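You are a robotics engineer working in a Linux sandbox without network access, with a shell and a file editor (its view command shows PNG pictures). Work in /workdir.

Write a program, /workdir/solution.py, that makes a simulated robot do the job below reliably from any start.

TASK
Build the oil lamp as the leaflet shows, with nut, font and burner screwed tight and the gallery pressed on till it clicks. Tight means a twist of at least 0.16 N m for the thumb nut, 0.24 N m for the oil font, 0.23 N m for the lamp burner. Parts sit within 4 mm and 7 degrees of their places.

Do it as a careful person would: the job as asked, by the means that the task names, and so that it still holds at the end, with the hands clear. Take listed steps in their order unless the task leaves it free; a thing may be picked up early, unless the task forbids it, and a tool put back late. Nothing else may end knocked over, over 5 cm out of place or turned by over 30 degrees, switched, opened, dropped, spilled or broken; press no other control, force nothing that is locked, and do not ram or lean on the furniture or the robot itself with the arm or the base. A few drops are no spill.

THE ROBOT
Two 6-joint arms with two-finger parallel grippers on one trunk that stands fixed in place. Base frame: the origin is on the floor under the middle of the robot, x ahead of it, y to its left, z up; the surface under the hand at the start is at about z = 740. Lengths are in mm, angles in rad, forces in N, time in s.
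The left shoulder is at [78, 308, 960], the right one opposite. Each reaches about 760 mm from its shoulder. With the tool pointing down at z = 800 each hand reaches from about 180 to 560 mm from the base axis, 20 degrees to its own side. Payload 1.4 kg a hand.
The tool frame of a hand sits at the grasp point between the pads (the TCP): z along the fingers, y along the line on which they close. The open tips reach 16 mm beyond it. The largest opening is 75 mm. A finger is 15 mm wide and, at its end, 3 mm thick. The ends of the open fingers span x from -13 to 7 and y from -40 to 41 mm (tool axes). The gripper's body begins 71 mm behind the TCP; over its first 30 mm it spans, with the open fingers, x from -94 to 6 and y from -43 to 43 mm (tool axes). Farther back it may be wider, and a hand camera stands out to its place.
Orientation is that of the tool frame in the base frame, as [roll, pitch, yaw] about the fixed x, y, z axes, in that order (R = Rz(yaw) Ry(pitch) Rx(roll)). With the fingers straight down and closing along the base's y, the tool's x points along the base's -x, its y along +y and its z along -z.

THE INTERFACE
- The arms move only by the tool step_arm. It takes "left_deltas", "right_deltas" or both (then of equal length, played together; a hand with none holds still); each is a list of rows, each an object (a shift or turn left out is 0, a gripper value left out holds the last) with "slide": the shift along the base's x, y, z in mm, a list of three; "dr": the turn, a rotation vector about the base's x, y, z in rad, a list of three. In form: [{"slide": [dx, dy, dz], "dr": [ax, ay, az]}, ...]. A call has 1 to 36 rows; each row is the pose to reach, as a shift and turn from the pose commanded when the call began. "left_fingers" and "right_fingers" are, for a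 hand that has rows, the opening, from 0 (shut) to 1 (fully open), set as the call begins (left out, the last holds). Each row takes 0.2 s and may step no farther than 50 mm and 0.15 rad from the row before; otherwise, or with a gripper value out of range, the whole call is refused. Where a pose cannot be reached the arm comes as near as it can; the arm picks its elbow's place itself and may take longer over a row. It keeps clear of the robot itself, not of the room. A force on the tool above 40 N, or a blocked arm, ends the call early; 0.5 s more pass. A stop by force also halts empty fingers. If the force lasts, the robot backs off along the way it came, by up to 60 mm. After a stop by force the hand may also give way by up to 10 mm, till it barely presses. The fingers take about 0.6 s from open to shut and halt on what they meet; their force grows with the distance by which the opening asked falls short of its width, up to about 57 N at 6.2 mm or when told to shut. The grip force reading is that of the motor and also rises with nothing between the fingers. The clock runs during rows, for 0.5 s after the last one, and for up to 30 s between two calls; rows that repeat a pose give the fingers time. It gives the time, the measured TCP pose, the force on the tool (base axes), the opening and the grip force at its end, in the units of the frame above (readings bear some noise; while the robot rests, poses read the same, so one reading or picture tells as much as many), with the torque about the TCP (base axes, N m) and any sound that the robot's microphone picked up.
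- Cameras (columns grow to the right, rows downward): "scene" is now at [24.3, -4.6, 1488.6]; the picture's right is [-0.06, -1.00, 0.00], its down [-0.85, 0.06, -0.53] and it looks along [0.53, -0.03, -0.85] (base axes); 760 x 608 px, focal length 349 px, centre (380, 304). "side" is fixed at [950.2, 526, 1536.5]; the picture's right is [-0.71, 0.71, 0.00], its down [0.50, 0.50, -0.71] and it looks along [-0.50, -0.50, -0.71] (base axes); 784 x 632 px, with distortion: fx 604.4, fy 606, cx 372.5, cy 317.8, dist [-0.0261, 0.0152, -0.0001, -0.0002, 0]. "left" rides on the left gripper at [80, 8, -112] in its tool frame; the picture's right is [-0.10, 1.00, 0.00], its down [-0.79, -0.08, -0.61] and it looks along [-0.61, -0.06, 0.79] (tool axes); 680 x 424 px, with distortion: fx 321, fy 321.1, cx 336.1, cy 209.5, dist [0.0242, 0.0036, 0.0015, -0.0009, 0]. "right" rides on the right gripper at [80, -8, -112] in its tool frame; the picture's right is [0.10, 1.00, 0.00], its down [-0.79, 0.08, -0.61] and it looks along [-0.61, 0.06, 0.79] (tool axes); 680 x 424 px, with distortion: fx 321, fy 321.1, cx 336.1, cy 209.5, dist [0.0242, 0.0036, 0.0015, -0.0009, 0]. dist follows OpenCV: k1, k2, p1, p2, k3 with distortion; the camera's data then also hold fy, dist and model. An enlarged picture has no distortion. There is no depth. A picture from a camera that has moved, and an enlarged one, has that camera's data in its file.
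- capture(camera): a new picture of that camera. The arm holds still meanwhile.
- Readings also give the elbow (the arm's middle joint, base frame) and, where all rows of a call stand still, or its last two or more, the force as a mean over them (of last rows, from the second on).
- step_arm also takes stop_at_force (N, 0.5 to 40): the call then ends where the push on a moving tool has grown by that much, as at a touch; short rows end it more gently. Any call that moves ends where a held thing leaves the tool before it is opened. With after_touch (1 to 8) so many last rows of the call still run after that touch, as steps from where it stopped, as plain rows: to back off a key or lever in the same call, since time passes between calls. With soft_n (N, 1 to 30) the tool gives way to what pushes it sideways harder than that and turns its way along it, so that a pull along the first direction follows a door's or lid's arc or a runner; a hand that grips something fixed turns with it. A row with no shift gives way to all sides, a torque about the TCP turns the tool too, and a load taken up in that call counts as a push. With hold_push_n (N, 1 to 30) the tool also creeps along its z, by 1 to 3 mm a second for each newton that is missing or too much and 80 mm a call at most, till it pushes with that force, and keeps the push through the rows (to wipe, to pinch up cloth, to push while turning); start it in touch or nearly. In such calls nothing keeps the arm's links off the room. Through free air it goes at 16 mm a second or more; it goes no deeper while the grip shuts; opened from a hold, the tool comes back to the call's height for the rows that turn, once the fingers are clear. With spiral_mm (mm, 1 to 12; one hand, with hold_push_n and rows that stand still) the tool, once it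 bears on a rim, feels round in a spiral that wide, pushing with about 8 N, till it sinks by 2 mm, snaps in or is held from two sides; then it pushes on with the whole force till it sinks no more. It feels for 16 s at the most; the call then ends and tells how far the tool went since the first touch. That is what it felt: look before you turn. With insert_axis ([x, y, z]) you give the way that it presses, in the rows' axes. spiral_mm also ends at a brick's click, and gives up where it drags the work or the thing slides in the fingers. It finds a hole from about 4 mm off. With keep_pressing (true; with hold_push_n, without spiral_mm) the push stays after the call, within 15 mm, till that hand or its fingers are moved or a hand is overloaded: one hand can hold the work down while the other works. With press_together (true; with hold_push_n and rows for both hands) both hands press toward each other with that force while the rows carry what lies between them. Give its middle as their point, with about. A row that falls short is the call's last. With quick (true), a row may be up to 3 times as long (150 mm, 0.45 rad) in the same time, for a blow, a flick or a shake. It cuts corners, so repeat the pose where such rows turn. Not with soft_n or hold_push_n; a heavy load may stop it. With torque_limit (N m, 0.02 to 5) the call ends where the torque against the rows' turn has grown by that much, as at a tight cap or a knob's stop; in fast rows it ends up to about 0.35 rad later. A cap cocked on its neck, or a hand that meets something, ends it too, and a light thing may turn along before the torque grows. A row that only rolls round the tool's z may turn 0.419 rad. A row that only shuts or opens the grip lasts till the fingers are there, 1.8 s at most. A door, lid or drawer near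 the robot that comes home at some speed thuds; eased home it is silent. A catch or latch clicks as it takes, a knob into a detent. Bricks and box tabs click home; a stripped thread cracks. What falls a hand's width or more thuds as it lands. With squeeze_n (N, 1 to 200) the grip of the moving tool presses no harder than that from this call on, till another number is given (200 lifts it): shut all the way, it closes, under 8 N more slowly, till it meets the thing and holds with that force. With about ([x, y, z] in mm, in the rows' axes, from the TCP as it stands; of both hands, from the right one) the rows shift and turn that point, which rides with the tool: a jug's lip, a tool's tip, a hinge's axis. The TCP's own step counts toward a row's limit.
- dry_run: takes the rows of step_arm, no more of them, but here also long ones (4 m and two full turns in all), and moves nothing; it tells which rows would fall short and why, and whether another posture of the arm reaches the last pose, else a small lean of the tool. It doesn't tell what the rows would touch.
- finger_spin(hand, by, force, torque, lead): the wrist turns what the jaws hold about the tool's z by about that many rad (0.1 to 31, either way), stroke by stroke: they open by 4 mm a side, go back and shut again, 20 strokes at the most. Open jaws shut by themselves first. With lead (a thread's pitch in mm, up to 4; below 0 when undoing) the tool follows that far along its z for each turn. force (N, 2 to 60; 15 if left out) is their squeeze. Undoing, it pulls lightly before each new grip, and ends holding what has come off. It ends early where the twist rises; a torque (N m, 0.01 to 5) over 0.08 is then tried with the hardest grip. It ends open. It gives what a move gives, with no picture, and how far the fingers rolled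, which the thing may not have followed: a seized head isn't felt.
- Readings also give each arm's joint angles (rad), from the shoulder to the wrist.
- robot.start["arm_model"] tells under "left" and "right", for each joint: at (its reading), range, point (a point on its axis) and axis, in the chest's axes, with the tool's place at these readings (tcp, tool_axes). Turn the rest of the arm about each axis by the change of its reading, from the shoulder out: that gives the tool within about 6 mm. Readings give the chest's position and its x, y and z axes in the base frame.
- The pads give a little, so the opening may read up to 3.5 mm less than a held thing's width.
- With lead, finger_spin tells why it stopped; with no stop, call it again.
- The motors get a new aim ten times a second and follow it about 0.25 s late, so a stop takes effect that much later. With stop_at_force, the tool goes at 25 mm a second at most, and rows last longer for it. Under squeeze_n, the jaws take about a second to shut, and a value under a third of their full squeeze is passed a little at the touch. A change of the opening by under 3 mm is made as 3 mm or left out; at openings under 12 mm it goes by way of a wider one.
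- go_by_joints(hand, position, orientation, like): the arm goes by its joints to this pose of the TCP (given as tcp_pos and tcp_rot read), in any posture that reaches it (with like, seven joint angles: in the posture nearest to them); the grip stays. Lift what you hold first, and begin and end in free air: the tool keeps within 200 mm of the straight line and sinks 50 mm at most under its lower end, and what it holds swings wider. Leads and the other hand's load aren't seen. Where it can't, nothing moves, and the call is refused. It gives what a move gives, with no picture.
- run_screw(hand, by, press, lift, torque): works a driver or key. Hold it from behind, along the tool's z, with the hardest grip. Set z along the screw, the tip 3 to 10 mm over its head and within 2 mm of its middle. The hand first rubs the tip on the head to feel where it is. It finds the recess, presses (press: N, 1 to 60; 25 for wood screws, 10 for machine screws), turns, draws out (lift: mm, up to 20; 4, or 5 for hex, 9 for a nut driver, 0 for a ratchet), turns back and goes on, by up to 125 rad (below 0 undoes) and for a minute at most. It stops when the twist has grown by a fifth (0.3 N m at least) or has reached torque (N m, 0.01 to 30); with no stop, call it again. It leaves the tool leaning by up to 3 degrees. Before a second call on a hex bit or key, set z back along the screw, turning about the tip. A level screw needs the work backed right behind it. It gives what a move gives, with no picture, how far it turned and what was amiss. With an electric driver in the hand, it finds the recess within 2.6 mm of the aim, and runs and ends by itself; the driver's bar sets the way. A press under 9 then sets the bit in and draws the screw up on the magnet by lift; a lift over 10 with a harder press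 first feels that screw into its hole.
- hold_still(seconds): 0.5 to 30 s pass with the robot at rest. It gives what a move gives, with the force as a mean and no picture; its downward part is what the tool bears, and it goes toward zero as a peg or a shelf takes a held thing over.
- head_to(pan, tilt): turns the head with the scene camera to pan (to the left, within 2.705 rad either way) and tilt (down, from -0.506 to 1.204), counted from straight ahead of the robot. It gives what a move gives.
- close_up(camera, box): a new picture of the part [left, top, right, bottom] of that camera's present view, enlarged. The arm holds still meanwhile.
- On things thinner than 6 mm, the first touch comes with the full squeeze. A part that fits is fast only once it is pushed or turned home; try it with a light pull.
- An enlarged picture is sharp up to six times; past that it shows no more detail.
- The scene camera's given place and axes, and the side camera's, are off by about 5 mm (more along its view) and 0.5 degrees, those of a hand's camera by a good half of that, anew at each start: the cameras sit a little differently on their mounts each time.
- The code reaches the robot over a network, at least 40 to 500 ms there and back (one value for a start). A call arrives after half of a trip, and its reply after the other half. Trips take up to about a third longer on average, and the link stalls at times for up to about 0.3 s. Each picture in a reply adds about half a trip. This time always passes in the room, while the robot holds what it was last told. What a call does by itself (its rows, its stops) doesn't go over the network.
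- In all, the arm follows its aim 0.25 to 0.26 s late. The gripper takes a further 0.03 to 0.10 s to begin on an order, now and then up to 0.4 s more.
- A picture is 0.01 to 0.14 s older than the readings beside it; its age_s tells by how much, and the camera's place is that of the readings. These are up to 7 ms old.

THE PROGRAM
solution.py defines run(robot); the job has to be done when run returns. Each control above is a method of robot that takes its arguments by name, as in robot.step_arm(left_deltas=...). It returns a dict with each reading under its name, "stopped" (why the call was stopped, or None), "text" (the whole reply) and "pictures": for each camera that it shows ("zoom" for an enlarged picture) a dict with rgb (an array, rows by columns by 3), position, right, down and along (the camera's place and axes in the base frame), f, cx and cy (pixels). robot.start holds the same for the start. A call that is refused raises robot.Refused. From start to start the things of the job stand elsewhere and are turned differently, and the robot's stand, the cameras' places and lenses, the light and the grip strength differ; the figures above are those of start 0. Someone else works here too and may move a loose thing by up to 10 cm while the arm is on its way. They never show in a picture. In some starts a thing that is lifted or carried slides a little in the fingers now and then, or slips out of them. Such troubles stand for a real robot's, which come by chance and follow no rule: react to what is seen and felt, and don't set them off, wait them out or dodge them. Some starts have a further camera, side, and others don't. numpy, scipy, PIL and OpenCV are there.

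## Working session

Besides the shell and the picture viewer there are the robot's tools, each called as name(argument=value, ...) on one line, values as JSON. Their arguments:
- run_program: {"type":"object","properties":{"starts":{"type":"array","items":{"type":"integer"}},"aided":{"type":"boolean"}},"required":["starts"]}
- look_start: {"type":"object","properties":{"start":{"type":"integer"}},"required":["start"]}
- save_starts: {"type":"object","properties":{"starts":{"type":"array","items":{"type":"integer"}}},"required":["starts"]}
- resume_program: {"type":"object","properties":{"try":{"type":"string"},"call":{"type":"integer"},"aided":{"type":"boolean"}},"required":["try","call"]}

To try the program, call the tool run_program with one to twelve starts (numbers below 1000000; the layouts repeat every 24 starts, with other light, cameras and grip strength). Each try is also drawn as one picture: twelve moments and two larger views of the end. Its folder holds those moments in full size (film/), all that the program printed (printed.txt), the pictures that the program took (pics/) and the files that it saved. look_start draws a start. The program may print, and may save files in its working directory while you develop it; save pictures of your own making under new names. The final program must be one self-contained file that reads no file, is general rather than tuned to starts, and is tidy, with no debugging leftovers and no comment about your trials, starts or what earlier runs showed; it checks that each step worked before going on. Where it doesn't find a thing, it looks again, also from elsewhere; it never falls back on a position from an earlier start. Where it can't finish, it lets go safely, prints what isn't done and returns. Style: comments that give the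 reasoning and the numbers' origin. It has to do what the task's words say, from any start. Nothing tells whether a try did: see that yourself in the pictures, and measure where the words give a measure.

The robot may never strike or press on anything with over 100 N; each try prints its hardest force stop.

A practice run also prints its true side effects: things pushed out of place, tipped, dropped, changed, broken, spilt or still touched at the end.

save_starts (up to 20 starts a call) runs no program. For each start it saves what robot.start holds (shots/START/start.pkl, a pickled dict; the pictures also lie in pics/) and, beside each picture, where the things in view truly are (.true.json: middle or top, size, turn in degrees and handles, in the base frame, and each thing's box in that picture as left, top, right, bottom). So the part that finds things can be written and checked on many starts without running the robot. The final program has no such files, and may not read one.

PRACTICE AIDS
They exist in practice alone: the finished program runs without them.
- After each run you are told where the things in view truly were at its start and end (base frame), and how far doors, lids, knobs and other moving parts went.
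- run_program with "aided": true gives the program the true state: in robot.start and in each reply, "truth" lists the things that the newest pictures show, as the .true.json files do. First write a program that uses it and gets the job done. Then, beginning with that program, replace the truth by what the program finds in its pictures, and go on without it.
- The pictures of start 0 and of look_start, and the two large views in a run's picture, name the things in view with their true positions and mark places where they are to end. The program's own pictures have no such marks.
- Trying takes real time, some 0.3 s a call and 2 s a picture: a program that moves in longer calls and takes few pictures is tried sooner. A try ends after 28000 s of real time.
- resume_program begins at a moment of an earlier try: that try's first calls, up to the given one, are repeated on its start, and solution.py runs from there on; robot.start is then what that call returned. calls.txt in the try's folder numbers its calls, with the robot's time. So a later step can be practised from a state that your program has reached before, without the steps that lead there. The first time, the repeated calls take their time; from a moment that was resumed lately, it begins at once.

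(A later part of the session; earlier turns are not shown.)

```bash
cd /workdir; cat src/3_*.py src/4_*.py
```

```text
# ---------------------------------------------------------------------------- pictures

class View:
    """One picture, free of distortion, with the pose that the robot states for its camera."""

    def __init__(self, camera, stated, f, c, rgb):
        self.camera, self.stated, self.f, self.c, self.rgb = camera, stated, f, c, rgb
        self.size = np.array(rgb.shape[1::-1])
        self.smaller = {}

    @classmethod
    def of(cls, camera, picture):
        axes = np.array([picture['right'], picture['down'], picture['along']]).T
        f = np.array([picture['f'], picture.get('fy', picture['f'])])
        c = np.array([picture['cx'], picture['cy']]) - 0.5      # pixel 0 spans 0 to 1
        rgb = np.ascontiguousarray(picture['rgb'])
        if 'dist' in picture:
            rgb = cv2.undistort(rgb, np.array([[f[0], 0, c[0]], [0, f[1], c[1]], [0, 0, 1]]),
                                np.array(picture['dist'], float))
        return cls(camera, pose(Rotation.from_matrix(axes).as_matrix(), picture['position']), f, c, rgb)

    def coarse(self, part, depth):
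        """A copy so small that a search may turn a part that far off in steps of its turn_step:
        its ends then move by 3.6 pixels, about the width of an edge."""
        level = round(np.log(part.reach * part.turn_step * self.f[0] / max(depth, 60) / 3.6) / np.log(1.5))
        if level > 0 and level not in self.smaller:
            size = (self.size / 1.5 ** level).astype(int)
            scale = size / self.size
            self.smaller[level] = View(self.camera, self.stated, self.f * scale, (self.c + 0.5) * scale - 0.5,
                                       cv2.resize(self.rgb, size.tolist(), interpolation=cv2.INTER_AREA))
        return self.smaller.get(level, self)

    def project(self, X):
        return X[..., :2] / np.maximum(X[..., 2:], 1) * self.f + self.c

    def inside(self, X, border=4):
        uv = self.project(X)
        return (X[..., 2] > 20) & ((uv > border) & (uv < self.size - 1 - border)).all(-1)

    def sample(self, image, X):
        u, v = np.round(self.project(X)).astype(int).clip(0, self.size - 1).T
        return image[v, u]

    @cached_property
    def gradient(self):
        """Of the logarithm, so that shade doesn't weaken an edge, in units of the grain."""
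        image = cv2.GaussianBlur(np.log(self.rgb.astype(np.float32) + 40), (0, 0), 0.9)
        gx, gy = cv2.Sobel(image, -1, 1, 0, scale=1 / 8), cv2.Sobel(image, -1, 0, 1, scale=1 / 8)
        grain = max(float(np.median(norm(gx[::3, ::3]))), 0.002)
        return gx / grain, gy / grain

    @cached_property
    def edge_maps(self):
        """For 12 directions, how surely an edge faces that way, from 0 to 1, a little spread."""
        gx, gy = self.gradient
        xx, xy, yy = (gx * gx).sum(2), (gx * gy).sum(2), (gy * gy).sum(2)
        maps = []
        for a in np.arange(12) * np.pi / 12:
            c, s = float(np.cos(a)), float(np.sin(a))
            share = (c * c * xx + 2 * c * s * xy + s * s * yy) / (xx + yy + 9)
            maps.append(cv2.GaussianBlur(np.square(np.square(share)), (0, 0), 1.3))
        maps = np.array(maps)
        maps[:, [0, -1]] = maps[:, :, [0, -1]] = 0
        return maps


def unhidden(X, pieces):
    """Which of the points no piece hides; all in the camera's frame."""
    seen = np.ones(len(X), bool)
    for shape, T in pieces:
        centre = apply(T, shape.centre)
        near = seen & (norm(np.cross(unit(X), centre)) < shape.reach)
        if near.any():
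            back = inv(T)
            seen[near] = ~shape.hides(apply(back, X[near]), back[:3, 3])
    return seen


def placed(pieces, T):
    return [(shape, T @ P) for shape, P in pieces]


class Outline:
    """The lines of some pieces that a view should show: points X in the camera's frame, and the
    lines' normals in the picture. The thing is at T, and others may hide it."""

    def __init__(self, view, pieces, T, others=(), most=150):
        self.view, self.T = view, T
        pieces = placed(pieces, T)
        spacing = 4 * max(norm(T[:3, 3]), 60) / view.f[0]      # 4 pixels
        found = []
        for shape, P in pieces:
            X, tangent, normal = shape.edges(inv(P)[:3, 3], spacing)
            found.append((apply(P, X), tangent @ P[:3, :3].T, normal @ P[:3, :3].T))
        X, tangent, normal = [np.vstack(column) for column in zip(*found)]
        keep = np.flatnonzero(view.inside(X))
        keep = keep[::len(keep) // (2 * most) + 1]
        keep = keep[unhidden(X[keep] + 0.15 * normal[keep], pieces + list(others))]
        self.X = X[keep]
        self.uv = view.project(self.X)
        run = unit(view.project(self.X + 0.05 * tangent[keep]) - self.uv)
        self.normal = np.c_[run[:, 1], -run[:, 0]]

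    def __len__(self):
        return len(self.X)

    def scan(self, shifts, maps=None):
        """How well the outline lies on edges after each of many shifts in space."""
        maps = self.view.edge_maps if maps is None else maps
        width, height = self.view.size
        X, shifts = self.X.astype(np.float32), shifts.astype(np.float32)
        scale = 1 / np.maximum(X[:, 2] + shifts[:, 2:], 1)
        u, v = [((X[:, k] + shifts[:, k, None]) * scale * float(self.view.f[k]) + float(self.view.c[k] + 0.5))
                .clip(0, self.view.size[k] - 1).astype(np.int32) for k in (0, 1)]
        facing = np.round(np.arctan2(self.normal[:, 1], self.normal[:, 0]) * 12 / np.pi).astype(int) % 12
        return maps.take((facing * height + v) * width + u).mean(1)

    def slopes(self, X, normal):
        """Pixels along the normals per nudge of the thing."""
        a = normal * self.view.f / X[:, 2:]
        g = np.c_[a, -(a * X[:, :2]).sum(1) / X[:, 2]]
        return np.c_[np.cross(X - self.T[:3, 3], g), g]

    def match(self, tolerance):
        """Pairs each point with the edge across it, within about so many pixels. Gives the share
        of points that have one, and the normal equations of the nudge that lays them on it."""
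        tolerance = max(tolerance, 0.12 * self.view.f[0] / norm(self.T[:3, 3]))     # the profiles' error
        reach = np.ceil(2.2 * tolerance) + 1
        offsets = np.arange(-reach, reach + 1)
        at = (self.uv[:, None] + offsets[:, None] * self.normal[:, None]).astype(np.float32)
        gx, gy = [cv2.remap(g, at[..., 0], at[..., 1], cv2.INTER_LINEAR) for g in self.view.gradient]
        nx, ny = self.normal[:, 0, None, None], self.normal[:, 1, None, None]
        across, askew = norm(gx * nx + gy * ny), norm(gy * nx - gx * ny)[:, 1:-1]
        left, mid, right = across[:, :-2], across[:, 1:-1], across[:, 2:]
        peak = (mid > left) & (mid >= right) & (mid > 2.2) & (askew < 0.45 * mid + 0.7)
        vertex = offsets[1:-1] + 0.5 * (left - right) / np.minimum(left - 2 * mid + right, -1e-6)
        miss = np.where(peak, vertex, 0)
        weight = peak * mid / (mid + 4) * np.exp(-0.5 * (miss / tolerance) ** 2)
        best = np.arange(len(self)), weight.argmax(1)
        miss, weight = miss[best], weight[best]
        # Neighbours err alike, so an outline counts as 60 points at the most.
        A = self.slopes(self.X, self.normal)
        weighted = A.T * weight / (max(0.6, tolerance / 2) ** 2 * max(1, len(self) / 60))
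        return (weight > 0.25).mean(), weighted @ A, weighted @ miss


TOLERANCES = (5, 3.5, 2.5, 1.8, 1.3, 1.0)       # pixels, from a rough start to a close fit
FEWEST_POINTS = 14
SEEN = 0.5      # a thing in its place has 0.7 to 0.95 of its outline on edges, a chance fit under 0.4


def fitting(shares):
    return sum(share > SEEN for share in shares.values())


# ---------------------------------------------------------------------------- what is where

# The errors of an arm, as they showed against things at known places: for each joint an offset,
# a sag per N m, a backlash and a drift with the posture; then the pose of its foot and of its
# camera. Here are their usual values and their spread from start to start.
OFFSET, SAG, PLAY, DRIFT, FOOT, LENS = [slice(6 * k, 6 * k + 6) for k in range(6)]
DRIFT_SPREAD = np.array([0.05, 0.03, 0.04, 0.06, 0.07, 0.06]) * DEG
ARM_USUAL = np.r_[np.zeros(6), np.array([0, 0.05, 0.05, 0.3, 0.9, 0, 0.11, 0, 0, 0, 0.05, 0.04]) * DEG,
                  np.zeros(7), -0.8 * DEG, np.zeros(10)]
ARM_SPREAD = np.r_[np.array([1.5, 1, 1, 2.5, 2.5, 2.5, 0, 0.03, 0.06, 0.2, 0.5, 0,
                             0.04, 0.02, 0.02, 0.02, 0.04, 0.03]) * DEG, DRIFT_SPREAD,
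                   0.5 * DEG, 0.6 * DEG, 0, 10, 10, 4, [0.3 * DEG] * 3, [3] * 3]


class World:
    """An extended Kalman filter over the errors of the arms and cameras and the poses of the
    things. A thing's pose is kept in the frame of what bears it: the table (None), a hand or
    the base. So a held part and the lamp are known to each other far better than to the room."""

    def __init__(self, mounts):
        self.mount = mounts
        self.slot, count = {}, 0
        for key in [*SIDE, 'scene', *PARTS]:
            self.slot[key] = slice(count, count + (36 if key in SIDE else 6))
            count = self.slot[key].stop
        self.P = np.zeros((count, count))
        self.error = {hand: ARM_USUAL.copy() for hand in SIDE} | {'scene': np.zeros(6)}
        self.local, self.parent, self.last_seen = {}, {}, {}
        self.q, self.width = {}, {}
        self.play = {hand: np.zeros(6) for hand in SIDE}
        for hand in SIDE:
            self.widen(hand, ARM_SPREAD)
        self.widen('scene', [0.6 * DEG] * 3 + [7] * 3)

    def widen(self, key, spread):
        self.P[self.slot[key], self.slot[key]] += np.diag(np.square(spread))

    def loosen(self, name, tilt=0.0, turn=0.0, side=0.0, axial=0.0):
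        """Allows for a thing having moved, in its own axes."""
        self.widen(name, [tilt, tilt, turn * bool(PARTS[name].period), side, side, axial])

    def stray(self, name, across, high=0.0):
        """Allows for a thing having moved across the table, however it lies."""
        axes = self.pose(name)[:3, :3]
        self.P[self.slot[name], self.slot[name]][3:, 3:] += axes.T @ np.diag([across, across, high]) ** 2 @ axes

    def jostle(self, name, mm):
        """Allows for a thing having been touched, where it lies or on the lamp."""
        flat = abs(self.pose(name)[2, 2]) > 0.999 and self.parent[name] is None
        self.loosen(name, tilt=0 if flat else 0.02 * mm, turn=0.015 * mm)
        self.stray(name, mm, 0 if flat else mm / 3)

    def forget(self, name):
        if name in self.local:
            self.last_seen[name] = self.middle(name)
        self.P[self.slot[name]] = self.P[:, self.slot[name]] = 0
        self.local.pop(name, None)
        self.parent.pop(name, None)

    def put(self, name, T, parent=None, **spread):
        local = inv(self.pose(parent)) @ T
        self.forget(name)
        self.local[name], self.parent[name] = local, parent
        self.loosen(name, **spread)

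    def turn_over(self, name):
        """Takes the other end of a reversible part for its foot."""
        self.put(name, self.pose(name) @ pose(rx(np.pi), 2 * PARTS[name].middle), self.parent[name])
        self.jostle(name, 3)

    def middle(self, name):
        return apply(self.pose(name), PARTS[name].middle)

    def on_axis(self, height):
        return apply(self.pose('base'), [0, 0, height])

    def on_lamp(self, name):
        return inv(self.pose('base')) @ self.pose(name)

    def lamp_top(self, without=None):
        return max([PARTS['base'].height] + [self.local[name][2, 3] + PARTS[name].height
                                             for name in self.borne_by('base') if name != without])

    def borne_by(self, parent):
        return [name for name in self.local if self.parent[name] == parent]

    def move_arm(self, hand, q):
        """Takes a new reading: the backlash changes sides, and the drift is drawn anew in part."""
        step = q - self.q.get(hand, q)
        self.q[hand] = q
        self.play[hand] = np.clip(self.play[hand] - step / 0.002, -1, 1)
        kept = np.exp(-np.abs(step) / 0.05 - norm(step) / 0.5)
        self.error[hand][DRIFT] *= kept
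        k = self.slot[hand].start + np.arange(36)[DRIFT]
        self.P[k] *= kept[:, None]
        self.P[:, k] *= kept
        self.P[k, k] += (1 - kept ** 2) * DRIFT_SPREAD ** 2

    def load_torques(self, hand, q):
        return sum((joint_torques(hand, q, [0, 0, -9.81 * PARTS[name].kg],
                                  apply(self.local[name], PARTS[name].mass_centre))
                    for name in self.borne_by(hand)), np.zeros(6))

    def foot(self, hand):
        p = shoulder(hand) - [0, 0, 40]
        return shift(p) @ step_of(self.error[hand][FOOT]) @ shift(-p)

    def joint_error(self, hand, q):
        """True less read joint angles, and the torques that bend the arm."""
        e = self.error[hand]
        torques = weight_torques(*linkage(hand, q + e[OFFSET])) + self.load_torques(hand, q)
        return e[OFFSET] + e[SAG] * torques + e[PLAY] * self.play[hand] + e[DRIFT], torques

    def reading_for(self, hand, T):
        """The joint readings at which the tool truly is at T."""
        q = inverse(hand, inv(self.foot(hand)) @ T)
        return q - self.joint_error(hand, q - self.error[hand][OFFSET])[0]

    def pose(self, key):
        if key is None:
            return EYE
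        if key in SIDE:
            return self.foot(key) @ forward(key, self.q[key] + self.joint_error(key, self.q[key])[0])
        return self.pose(self.parent[key]) @ self.local[key]

    def frame(self, key):
        """A pose, with its twist per unit of each entry of the state."""
        J = np.zeros((6, len(self.P)))
        if key is None:
            return EYE, J
        if key in SIDE:
            error, torques = self.joint_error(key, self.q[key])
            T, points, axes = linkage(key, self.q[key] + error)
            foot = self.foot(key)
            points, axes = apply(foot, points), axes @ foot[:3, :3].T
            S = np.c_[axes, np.cross(points, axes)].T
            J[:, self.slot[key]][:, :30] = np.c_[S, S * torques, S * self.play[key], S,
                                                 twists(points[0] - [0, 0, 40])]
            return foot @ T, J
        T, J = self.frame(self.parent[key])
        T = T @ self.local[key]
        J[:, self.slot[key]] = twists(T[:3, 3], T[:3, :3])
        return T, J

    def camera(self, camera, stated=None):
        """The same for a camera; the head's stays put, and needs its stated pose."""
        if camera == 'scene':
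            T, J = nudge(stated, self.error['scene']), self.frame(None)[1]
            J[:, self.slot['scene']] = twists(T[:3, 3])
            return T, J
        T, J = self.frame(camera)
        T = T @ self.mount[camera] @ step_of(self.error[camera][LENS])
        J[:, self.slot[camera]][:, LENS] = twists(T[:3, 3], T[:3, :3])
        return T, J

    def eye(self, view):
        return self.camera(view.camera, view.stated)[0]

    def screens(self, view):
        """By name, the pieces that can hide something, in the camera's frame."""
        back = inv(self.eye(view))
        out = {hand: placed(hand_pieces(self.width[hand]), back @ self.pose(hand))
               + placed(arm_pieces(hand, self.q[hand]), back @ self.foot(hand)) for hand in SIDE}
        return out | {name: placed(PARTS[name].pieces, back @ self.pose(name))
                      for name in self.local if not PARTS[name].glass}

    def outlines(self, view, names, most):
        """For the things in sight: the outline, and its nudge per unit of the state."""
        C, Jc = self.camera(view.camera, view.stated)
        screens, out = self.screens(view), {}
        owners = np.array([key for key, pieces in screens.items() for _ in pieces])
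        pieces = [piece for pieces in screens.values() for piece in pieces]
        centres = np.array([apply(T, shape.centre) for shape, T in pieces])
        spans = np.array([shape.reach for shape, _ in pieces]) / norm(centres)
        spans = np.where(spans < 1, np.arcsin(spans.clip(0, 1)), np.pi)
        for name in names:
            part = PARTS[name]
            T, J = self.frame(name)
            seen = inv(C) @ T
            middle = apply(seen, part.middle)
            if not view.inside(middle, -1.5 * part.reach * view.f[0] / max(middle[2], 20)):
                continue
            apart = np.arccos((unit(centres) @ unit(middle)).clip(-1, 1))
            near = (apart < spans + np.arcsin(min(1, part.reach / norm(middle)))) & (owners != name)
            outline = Outline(view, part.pieces, seen, [pieces[k] for k in np.flatnonzero(near)], most)
            if len(outline) >= FEWEST_POINTS:
                out[name] = outline, np.linalg.solve(twists(T[:3, 3], C[:3, :3]), J - Jc)
        return out

    def pair_up(self, view, names):
        """Finds each outline roughly, in as wide a window as its uncertainty asks for. Of the
        likely places it takes those that agree best with one error of the camera."""
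        found, sure = [], []
        for name, (outline, J) in self.outlines(view, names, 50).items():
            middle = outline.X.mean(0)
            H = outline.slopes(np.array([middle, middle]), np.eye(2)) @ J
            spread = np.sqrt(np.diag(H @ self.P @ H.T).max())
            if spread < 2:
                sure.append(name)
            span = np.arange(0, min(3.2 * spread + 5, 160), 2.0)
            moves = grid(*[np.r_[-span[:0:-1], span]] * 2)
            score = outline.scan(np.c_[moves * middle[2] / view.f, 0 * moves[:, 0]])
            score = (score - min(np.median(score), 0.15)) * min(1, len(outline) / 50) ** 0.5
            square = score.reshape(2 * len(span) - 1, -1).astype(np.float32)
            peaks = np.flatnonzero((square == cv2.dilate(square, np.ones((3, 3)))).ravel()
                                   & (score > max(0.1, score.max() / 2)))
            peaks = peaks[np.argsort(-score[peaks])[:25]]
            if len(peaks):
                found.append((name, H, moves[peaks], score[peaks], 1.5 + 0.02 * np.ptp(outline.uv, axis=0).max()))
        if not found:
            return sure, []
        found.sort(key=lambda entry: -entry[3][0])
        H = np.vstack([entry[1] for entry in found])
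        prior = H @ self.P @ H.T + np.diag(np.repeat([entry[4] for entry in found], 2) ** 2)
        seeds = sorted((-score, i, j) for i, entry in enumerate(found) for j, score in enumerate(entry[3][:3]))
        best = 0, []
        for _, first, choice in seeds[:20]:
            mean, C, total, pairs = np.zeros(len(H)), prior, 0, []
            for i in sorted(range(len(found)), key=lambda i: i != first):
                name, slopes, moves, scores, _ = found[i]
                k = slice(2 * i, 2 * i + 2)
                weight, miss = np.linalg.inv(C[k, k]), moves - mean[k]
                chi = (miss @ weight * miss).sum(1)
                gain = np.where(chi < 16, scores - 0.012 * chi, -1)
                j = choice if i == first else gain.argmax()
                if gain[j] >= 0.1:
                    total += gain[j] ** 2
                    pairs.append((name, slopes / 2, moves[j] / 2))      # good to 2 pixels
                    K = C[:, k] @ weight
                    mean, C = mean + K @ miss[j], C - K @ C[k]
            if total > best[0]:
                best = total, pairs
        return list(dict.fromkeys([pair[0] for pair in best[1]] + sure)), [pair[1:] for pair in best[1]]

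    def observe(self, view, names=None, least=1):
        """Fits the state to a picture, unless fewer than least things fit then. Gives, for each
        thing that it should show, the share of the outline that lies on edges."""
        names = list(self.local) if names is None else names
        errors, poses = {key: e.copy() for key, e in self.error.items()}, dict(self.local)

        def move_to(x):
            self.error = {key: e + x[self.slot[key]] for key, e in errors.items()}
            self.local = {name: T @ step_of(x[self.slot[name]]) for name, T in poses.items()}

        def solve(rows, x):
            H = np.vstack([row[0] for row in rows])
            miss = np.concatenate([row[1] for row in rows]) + H @ x
            S = H @ self.P @ H.T + np.eye(len(miss))
            K = np.linalg.solve(S, H @ self.P).T
            move_to(K @ miss)
            return K @ miss, K @ H

        x, gain = np.zeros(len(self.P)), np.zeros_like(self.P)
        paired, rows = self.pair_up(view, names)
        if rows:
            x = solve(rows, x)[0]
        for tolerance in TOLERANCES:
            rows = []
            for outline, J in self.outlines(view, paired, 150).values():
                share, information, pull = outline.match(tolerance)
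                if share > 0.35:
                    # However sharp the fit, the shapes and lenses leave this much doubt.
                    doubt = np.r_[[0.002] * 3, 0.08, 0.08, 0.1 + 0.002 * outline.T[2, 3]]
                    C = np.linalg.inv(information + np.diag([0.1] * 3 + [1e-5] * 3))
                    whiten = np.linalg.inv(np.linalg.cholesky(C + np.diag(doubt ** 2)))
                    rows.append((whiten @ J, whiten @ C @ pull))
            if not rows:
                break
            x, gain = solve(rows, x)
        shares = {name: outline.match(1.3)[0] for name, (outline, _) in self.outlines(view, names, 150).items()}
        if rows and fitting(shares) >= least:
            self.P = self.P - gain @ self.P
            self.P = (self.P + self.P.T) / 2
        else:
            move_to(0 * x)
        return shares
```

```bash
cd /workdir; cat src/5_*.py src/6_*.py
```

```text
# ---------------------------------------------------------------------------- looking for things

def tints(view):
    """Log red / green, log blue / green and log brightness of each pixel."""
    L = np.log(cv2.GaussianBlur(view.rgb, (0, 0), 1).astype(np.float32) + 8)
    return np.dstack([L[..., 0] - L[..., 1], L[..., 2] - L[..., 1], L.mean(2)])


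def colour_masks(tint):
    """From tints taken against the table's, which rids them of light and colour cast. The bounds
    enclose what the materials measured under many lights. Steel and glass show the table's blue."""
    red, blue, bright = np.moveaxis(tint, 2, 0)
    return {'blue': np.hypot(red, blue) < 0.14,
            'pale': (np.hypot(red - 0.21, blue + 0.2) < 0.17) & (bright > -0.7),
            'dark': (np.hypot(red - 0.12, blue + 0.1) < 0.22) & (bright < -0.3),
            'brass': (blue < -0.35) & (red > 0) & (red < -0.6 * blue),
            'copper': (blue < -0.15) & (red > np.maximum(0.35, -0.7 * blue)),
            'green': (blue < -0.1) & (red < -0.03),
            'wood': (np.hypot(red - 0.38, blue + 0.5) < 0.17) & (bright > -0.4)}


class Table:
    """The rectangle of the blue table top, as the head sees it."""

    def __init__(self, view):
        xs, ys = np.arange(100, 1200, 5.0), np.arange(-900, 1000, 5.0)
        xy = grid(xs, ys)
        X = apply(inv(view.stated), joined(xy, TABLE))
        tint = view.sample(tints(view), X)
        ahead = (np.abs(xy - [500, 0]) < [150, 350]).all(1)
        tint -= np.median(tint[ahead], 0)
        # Halfway between the table's blue and grey, which lies 0.4 lower on this scale.
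        blue = (view.inside(X) & (tint[:, 1] - tint[:, 0] > -0.2)).reshape(len(xs), -1).astype(np.uint8)
        labels = cv2.connectedComponents(cv2.morphologyEx(blue, cv2.MORPH_OPEN, np.ones((5, 5))))[1].ravel()
        top = xy[labels == np.bincount(labels[ahead & (labels > 0)]).argmax()]
        middle, sides, angle = cv2.minAreaRect(top.astype(np.float32))
        quarters = round(angle / 90)
        self.T = pose(rz((angle - 90 * quarters) * DEG), [*middle, TABLE])
        self.half = np.roll(sides, quarters) / 2

    def margin(self, xy):
        """How far points lie within the edges."""
        return (self.half - np.abs((xy - self.T[:2, 3]) @ self.T[:2, :2])).min(-1)

    def points(self, step, margin=0.0):
        """A grid over the part of it that an arm can reach."""
        xy = grid(*[np.linspace(margin - h, h - margin, int(2 * (h - margin) / step) + 2) for h in self.half])
        xy = xy @ self.T[:2, :2].T + self.T[:2, 3]
        return xy[np.minimum(distance('left', xy), distance('right', xy)) < 800]


def best_shift(view, eye, pieces, T, axes, reaches, maps=None, others=()):
    """Slides a thing from T along two axes of the room, to where it lies best on edges."""
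    outline = Outline(view, pieces, inv(eye) @ T, others, most=50)
    if len(outline) < FEWEST_POINTS:
        return 0, T
    step = 2.5 * outline.X[:, 2].mean() / view.f[0]         # the width of a ridge in the edge maps
    shifts = grid(*[np.linspace(-r, r, 2 * int(r / step) + 1) for r in reaches]) @ axes
    score = outline.scan(shifts @ eye[:3, :3], maps)
    return score.max(), shift(shifts[score.argmax()]) @ T


def turns_of(part, fallen):
    """The ways in which a part may be turned: upright, or also in each way that it can lie."""
    step = part.turn_step
    if part is PARTS['leaflet']:        # it faces the robot
        return list(rz(np.arange(-0.5, 0.5, step / 2)))
    turns = list(rz(np.arange(0, part.period, step))) if part.period and not part.trim else [rz(0)]
    if fallen and part.seat:
        for tilt in sorted({part.resting_tilt(k * DEG) for k in range(0, 91 if part.reversible else 181, 2)} - {0}):
            round_about = np.pi if part.reversible else 2 * np.pi
            turns += list(rz(np.arange(0, round_about, step / max(np.sin(tilt), 1e-3))) @ ry(tilt))
    return turns


class Search:
    """Looks in one picture for things whose places are not known."""

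    def __init__(self, world, table, view):
        self.world, self.table, self.view = world, table, view
        self.eye = world.eye(view)
        self.back = inv(self.eye)

    @cached_property
    def colours(self):
        xy = self.table.points(15, 30)
        X = apply(self.back, joined(xy, TABLE))
        X = X[self.view.inside(X)]
        X = X[unhidden(X, self.screens())]
        tint = tints(self.view)
        return colour_masks(tint - (np.median(self.view.sample(tint, X), 0) if len(X) else 0))

    def screens(self):
        return [piece for pieces in self.world.screens(self.view).values() for piece in pieces]

    def unexplained(self):
        """The pixels that show no known thing. The base is left in, as things may lie on it."""
        mask = np.ones(self.view.size[::-1], np.uint8)
        for name in [name for name in self.world.local if name != 'base' and not PARTS[name].glass]:
            X = apply(self.back @ self.world.pose(name), PARTS[name].skin[:, :3])
            X = X[self.view.inside(X, -20)]
            for uv, depth in zip(np.round(self.view.project(X)).astype(int).tolist(), X[:, 2]):
                cv2.circle(mask, uv, round(0.7 * PARTS[name].spacing * self.view.f[0] / depth), 0, -1)
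        return mask

    def painted(self, part):
        return np.any([self.colours[colour] for colour in part.colours], 0)

    def candidates(self, name, fallen, cells, size, free):
        """The likeliest poses of a part within some square cells of the table."""
        part = PARTS[name]
        view = self.view.coarse(part, np.median(apply(self.back, joined(cells, TABLE))[:, 2]))
        paint, free = [cv2.resize(mask, view.size.tolist(), interpolation=cv2.INTER_NEAREST)
                       for mask in (self.painted(part) * free, free)]
        maps = view.edge_maps * (cv2.dilate(paint, np.ones((7, 7))) * free)
        floors = [(xy, TABLE) for xy in cells]
        if fallen and 'base' in self.world.local:
            plate = self.world.pose('base')[:2, 3]
            floors += [(xy, TABLE + 20) for xy in cells if norm(xy - plate) < 70 + size / 2]
        turns, found = turns_of(part, fallen), []
        for xy, floor in floors:
            span = np.array([-1, 1]) * (size / 2 + part.reach)
            box = grid(xy[0] + span, xy[1] + span, [floor, floor + part.height])
            uv = view.project(apply(self.back, box)).clip(0, view.size).astype(int)
            (left, top), (right, bottom) = uv.min(0), uv.max(0)
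            scale = view.f[0] / norm(self.eye[:3, 3] - [*xy, floor])
            if paint[top:bottom, left:right].sum() > 0.2 * (part.radius * scale) ** 2:
                found += [(*best_shift(view, self.eye, part.body, part.lying(R, xy, floor), EYE[:2, :3],
                                       [0.55 * size] * 2, maps), self, floor) for R in turns]
        return found

    def polish(self, name, T, floor):
        """Fits a part that lies on a floor to the edges near it."""
        part, screens = PARTS[name], self.screens()
        free = [2, 3, 4] if abs(T[2, 2]) > 0.999 else [0, 1, 2, 3, 4]
        coarse = self.view.coarse(part, (self.back @ T)[2, 3])
        for view, tolerance in [(coarse, 2.5), (coarse, 1.5)] + [(self.view, t) for t in TOLERANCES[1:]]:
            outline = Outline(view, part.body, self.back @ T, screens)
            if len(outline) < FEWEST_POINTS:
                break
            _, information, pull = outline.match(tolerance)
            centre = apply(T, part.mass_centre)
            B = np.linalg.solve(twists(T[:3, 3], self.eye[:3, :3]), twists(centre))[:, free]
            damping = np.diag(np.array([100, 100, 100, 0.04, 0.04])[free])      # 0.1 rad and 5 mm a step
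            x = np.zeros(6)
            x[free] = np.linalg.solve(B.T @ information @ B + damping, B.T @ pull)
            T = part.lying(rot(x[:3]) @ T[:3, :3], centre[:2] + x[3:5], floor)
        return T

    def turn_trim(self, name, T):
        """Turns a part about its axis till its spokes or its knob lie on edges."""
        part = PARTS[name]

        def fit(angle):
            seen = self.back @ T @ spin(angle)
            outline = Outline(self.view, part.trim, seen, placed(part.body, seen))
            return outline.scan(np.zeros((1, 3)))[0] * min(len(outline), 25) if len(outline) else 0

        return T @ spin(max(np.arange(0, part.period, 3 * DEG), key=fit)) if part.trim else T

    def quality(self, name, T):
        """From 0 to 1: the share of the outline that lies on edges, cut down if little of the
        part shows or if it has the wrong colour."""
        part, screens, seen = PARTS[name], self.screens(), self.back @ T
        outline = Outline(self.view, part.body, seen, screens)
        X, normal = apply(seen, part.skin[:, :3]), part.skin[:, 3:] @ seen[:3, :3].T
        X = (X + 0.2 * normal)[(unit(X) * normal).sum(1) < -0.3]
        X = X[unhidden(X, placed(part.pieces, seen))]
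        shown = self.view.inside(X) & unhidden(X, screens)
        if len(outline) < FEWEST_POINTS or not shown.any():
            return 0
        painted = self.view.sample(self.painted(part), X[shown]).mean()
        return outline.match(1.3)[0] * min(1, painted / 0.7) * min(1, shown.mean() / 0.6)


def find(world, table, views, names, fallen=False, near=None, within=0, least=0.55):
    """Looks for things on the table, all over it or within so many mm of a point, and enters those
    that it finds in the world. Gives their qualities."""
    searches = [Search(world, table, view) for view in views]
    # Within a cell this size, a thing is seen from nearly the same side.
    size = 0.13 * (searches[0].eye[2, 3] - TABLE)
    cells = table.points(size, size / 2)
    if near is not None:
        cells = cells[norm(cells - near[:2]) < within + size]
    X = joined(cells, TABLE + 20)
    off_centre = np.array([np.abs(s.view.project(apply(s.back, X)) / s.view.size - 0.5).max(1) for s in searches])
    shares = [cells[(off_centre.argmin(0) == k) & (off_centre[k] < 0.5)] for k in range(len(searches))]
    found = {}
    # A small or faint outline can fit a detail of a large thing, so those have the first claim.
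    # The last round tries many more places for what is still missing.
    large = [name for name in names if PARTS[name].reach > 20 and not PARTS[name].glass]
    for wanted, tries in ((large, 4), (names, 4), (names, 15)):
        masks, shortlist = [search.unexplained() for search in searches], []
        for name in [name for name in wanted if name not in found]:
            rough = [candidate for search, share, mask in zip(searches, shares, masks) if len(share)
                     for candidate in search.candidates(name, fallen, share, size, mask)]
            kept = []
            for score, T, search, floor in sorted(rough, key=lambda candidate: -candidate[0]):
                if score < 0.12 or len(kept) == tries * (3 if fallen else 1):
                    break
                if all(norm(T[:3, 3] - U[:3, 3]) > 10 or T[:3, 2] @ U[:3, 2] < 0.9 for U in kept):
                    kept.append(T)
                    T = search.polish(name, T, floor)
                    shortlist.append((search.quality(name, T), name, T, search))
        shortlist.sort(key=lambda entry: -entry[0] * PARTS[entry[1]].reach ** 0.3)
        for quality, name, T, search in shortlist:
            if name not in found and quality > least and search.quality(name, T) > least:
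                found[name] = quality, search
                flat = abs(T[2, 2]) > 0.999
                world.put(name, search.turn_trim(name, T), turn=0.1, tilt=0 if flat else 0.1)
                world.stray(name, 15, 0.2 if flat else 2)
    for search in searches:
        world.observe(search.view, [name for name in found if found[name][1] is search])
    return {name: quality for name, (quality, _) in found.items()}


# ---------------------------------------------------------------------------- room to move

def finger_balls():
    """Balls (x, y, z, radius) that fill a finger whose pad lies at y = 0."""
    balls = []
    for z in (14.2, 9, 4, -2, -9, -17, -26, -36, -47, -58):
        r = np.interp(z, *FINGER_SECTIONS[:, :2].T) / 2
        back = np.interp(z, [-50, -30, -18, 0, 16], [-90, -45, -30, -15, -5])       # with its slide
        balls += [(x, r, z, r) for x in np.linspace(back + r, 7 - r, int((7 - back) / max(5, 1.7 * r)) + 1)]
    return np.array(balls)


FINGER_BALLS = finger_balls()
# The palm, the wrist's motor and the bar that carries the camera.
BODY_BALLS = np.vstack([grid(np.linspace(-81, -7, 6), np.linspace(-30, 30, 5), [-84], [15]),
                        grid([-44], [0], [-115, -140, -166], [34]),
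                        [(x, 0, -105 - 0.17 * x, 11) for x in range(0, 80, 15)]])
# The upper arm, the forearm and the wrist, as shares of the way from one joint to the next.
ARM_JOINT = np.array([1] * 4 + [2] * 5 + [3] * 2)
ARM_SHARE = np.array([0, 0.25, 0.5, 0.75, 0, 0.2, 0.4, 0.6, 0.8, 0, 0.5])[:, None]
SWING = np.array([550, 450, 400, 260, 200, 130])        # about the mm that the hand sweeps per rad
PARKED = np.array([0, -0.3, 1.6, 0.7, 0, 0])            # high up, and out of the head's sight


def moved(T, balls):
    return joined(balls[..., :3] @ np.swapaxes(T[..., :3, :3], -1, -2) + T[..., None, :3, 3], balls[..., 3])


def hand_balls(world, hand, width):
    finger = FINGER_BALLS + [0, width / 2, 0, 0]
    camera = joined(world.mount[hand][:3, 3] + [7, 0, -10], 21)
    return np.vstack([finger, finger * [1, -1, 1, 1], BODY_BALLS, camera])


def part_balls(name, T):
    return moved(T, joined(PARTS[name].skin[:, :3], 1))


def arm_balls(joints):
    return joined(joints[..., ARM_JOINT, :] * (1 - ARM_SHARE) + joints[..., ARM_JOINT + 1, :] * ARM_SHARE, 50)


def trunk_gaps(balls):
    """To the robot's shelf, its arms' pedestals and its mast. It stays 29 mm away from them by
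    itself, and would cut short a move that comes nearer; 6 mm more allow for the arm's errors."""
    x, y, z, r = np.moveaxis(np.abs(balls), -1, 0)
    shelf = np.sqrt((x - 150).clip(0) ** 2 + (y - 430).clip(0) ** 2 + (z - 830).clip(0) ** 2)
    pedestal = np.hypot((np.hypot(x - 60, y - 300) - 55).clip(0), (z - 1010).clip(0))
    return np.minimum(np.minimum(shelf, pedestal), np.hypot(x, y) - 40) - r - 35


def part_gaps(part, T, balls, far, pieces=None):
    """For each row of balls, its least gap to a part at T; gaps over far don't matter."""
    pieces, gaps = pieces or part.pieces, np.full(balls.shape[:-1], float(far))
    x, y, z = apply(T, part.middle)
    span = part.reach + far + balls[..., 3]
    near = (np.abs(balls[..., 0] - x) < span) & (np.abs(balls[..., 1] - y) < span) & (balls[..., 2] - z < span)
    if near.any():
        X = balls[near]
        gaps[near] = np.min([shape.gap(apply(inv(T @ P), X[:, :3])) for shape, P in pieces], 0) - X[:, 3]
    return gaps.min(-1)


class Space:
    """What one arm has to keep clear of, but for the things or the arm named in skip."""

    def __init__(self, world, table, hand, skip=()):
        self.world, self.table, self.hand = world, table, hand
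        self.foot, self.error = world.foot(hand), world.joint_error(hand, world.q[hand])[0]
        self.things = {name: world.pose(name) for name in world.local
                       if name not in skip and world.parent[name] != hand}
        self.other_arm = np.zeros((0, 4))
        if OTHER[hand] not in skip:
            self.make_way(world.q[OTHER[hand]])

    def make_way(self, reading):
        """Keeps clear of the other arm in a posture."""
        other = OTHER[self.hand]
        tool, joints, _ = linkage(other, reading + self.world.joint_error(other, reading)[0])
        rough_hand = np.array([(-5, 0, -10, 55), (-45, 0, -70, 70), (-44, 0, -150, 45), (75, 0, -118, 45)])
        load = [joined(apply(self.world.local[name], PARTS[name].middle), PARTS[name].reach)
                for name in self.world.borne_by(other)]
        balls = np.vstack([moved(tool, np.vstack([rough_hand, *load])), arm_balls(joints)])
        self.other_arm = np.vstack([self.other_arm, moved(self.world.foot(other), balls)])

    def readings(self, tools):
        return inverse(self.hand, inv(self.foot) @ tools) - self.error

    def clearance(self, readings, balls, far, grazing=False):
        """The least gap to anything in each posture, for the arm and these balls on its tool.
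        When grazing, the table counts only if more than the very fingertips touch it."""
        q = readings.reshape(-1, 6)
        tools, joints, _ = linkage(self.hand, q + self.error)
        balls_now = np.concatenate([moved(self.foot @ tools, balls), moved(self.foot, arm_balls(joints))], 1)
        z, r = balls_now[..., 2] - TABLE, balls_now[..., 3]
        gaps = np.where((z - 1.3 * r).min(1) > -2.5, far, -1) if grazing else (z - r).min(1)
        # A railing with tall posts runs 45 mm beyond the table's right edge. On the left there
        # is only another table, of which nothing is known.
        across = (balls_now[..., :2] - self.table.T[:2, 3]) @ self.table.T[:2, 1]
        gaps = np.minimum(gaps, (self.table.half[1] + np.minimum(25 + across, 80 - across) - r).min(1))
        low, high = balls_now.min(1)[:, :3] - 50, balls_now.max(1)[:, :3] + 50
        for name, T in self.things.items():
            middle = apply(T, PARTS[name].middle)
            near = norm(middle - middle.clip(low, high)) < PARTS[name].reach + far
            if near.any():
                gaps[near] = np.minimum(gaps[near], part_gaps(PARTS[name], T, balls_now[near], far))
        if len(self.other_arm):
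            few = balls_now[:, ::-3]
            apart = cdist(few[..., :3].reshape(-1, 3), self.other_arm[:, :3]) - self.other_arm[:, 3]
            gaps = np.minimum(gaps, (apart.min(1).reshape(len(q), -1) - few[..., 3]).min(1))
        gaps[trunk_gaps(moved(forward(self.hand, q), balls[::-2])).min(1) < 0] = -1
        return gaps.clip(None, far).reshape(readings.shape[:-1])

    def room(self, tools, balls, far=6):
        """The least gap along each of some short moves: tools holds their steps as its first
        axis. Moves that can't be reached get -1."""
        readings = self.readings(tools)
        gaps = np.where(in_range(readings).all(0), far, -1.0)
        for step in readings:
            still_free = gaps > 0
            if still_free.any():
                gaps[still_free] = np.minimum(gaps[still_free], self.clearance(step[still_free], balls, far, True))
        return gaps

    def merit(self, tools, balls, heights):
        """Of coming down on each of the tool poses through some heights: for a wide gap, a
        straight wrist and an elbow that has reach to spare."""
        paths = np.array([up(height) @ tools for height in heights])
        gaps, q = self.room(paths, balls), self.readings(paths)
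        strain = 2 * norm(q[0, ..., 4:]) + 10 * (CRANK + 0.6 - q[..., 2].min(0)).clip(0)
        return np.where(gaps > 0.5, gaps - strain, -np.inf)

    def route(self, goal, balls, margin):
        """Postures that lead to the goal in straight joint moves, or None. It is the shortest
        way over some poses above and behind both ends, whose legs are checked as they come up."""
        ends = np.array([self.world.q[self.hand], goal])
        rng, nodes = np.random.default_rng(0), [ends]
        for q in ends:
            rise, back, tip = grid([0, 40, 90, 150, 260], [0, 70, 160], [0, 0.4]).T
            tools = shift(np.outer(back, -rz(q[0])[:, 0])) @ up(rise) @ forward(self.hand, q)
            tools[:, :3, :3] = rz(q[0]) @ ry(-tip) @ rz(-q[0]) @ tools[:, :3, :3]
            nodes += [inverse(self.hand, tools[1:]), q + rng.normal(0, 70, (12, 6)) / SWING,
                      [np.r_[q[0], PARKED[1:]]]]
        nodes = np.vstack(nodes + [PARKED])
        gaps = self.clearance(nodes, balls, margin)
        nodes = np.vstack([ends, nodes[2:][in_range(nodes[2:]) & (gaps[2:] > 0.7 * margin)]])

        def free(a, b):
            q = np.linspace(a, b, int(np.abs((b - a) * SWING).sum() / 16) + 3)
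            # An end may lie nearer to something; the full margin is due 200 mm from it.
            due = gaps[:2] - 1.5 + np.abs((q[:, None] - ends) * SWING).sum(2) * margin / 200
            due = due.min(1).clip(None, 0.7 * margin)
            return all((self.clearance(q[k::3], balls, margin) >= due[k::3]).all() for k in range(3))

        cost, checked = cdist(nodes * SWING, nodes * SWING) + 40, set()
        for _ in range(250):
            before = dijkstra(cost, indices=1, return_predecessors=True)[1]
            if before[0] < 0:
                break
            path = [0]
            while path[-1] != 1:
                path.append(before[path[-1]])
            for leg in zip(path, path[1:]):
                if leg not in checked and not free(*nodes[list(leg)]):
                    cost[leg] = cost[leg[::-1]] = np.inf
                    break
                checked.add(leg)
            else:
                return nodes[path[1:]]
        return None

    def viewpoints(self, point, distances, elevations, margin):
        """Postures from which the hand's camera sees a point above its fingers, each with its
        (azimuth from the point, distance, elevation, roll)."""
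        choices = grid(np.arange(-np.pi, np.pi, 0.2), distances, elevations, [0, 0.7, -0.7, 1.4, -1.4])
        azimuth, far, elevation, roll = choices.T
        sight = lean(azimuth + np.pi, np.pi / 2 - elevation)
        R = sight @ rz(roll) @ ry(0.33)         # the fingertips show 0.56 rad off the tool's z
        q = self.readings(pose(R, point - far[:, None] * sight[..., 2] - R @ self.world.mount[self.hand][:3, 3]))
        good = in_range(q, 0.12) & (np.abs(q[:, 0]) < 1.7)
        if good.any():
            good[good] = self.clearance(q[good], hand_balls(self.world, self.hand, 75), margin) >= margin
        return q[good], choices[good]
```

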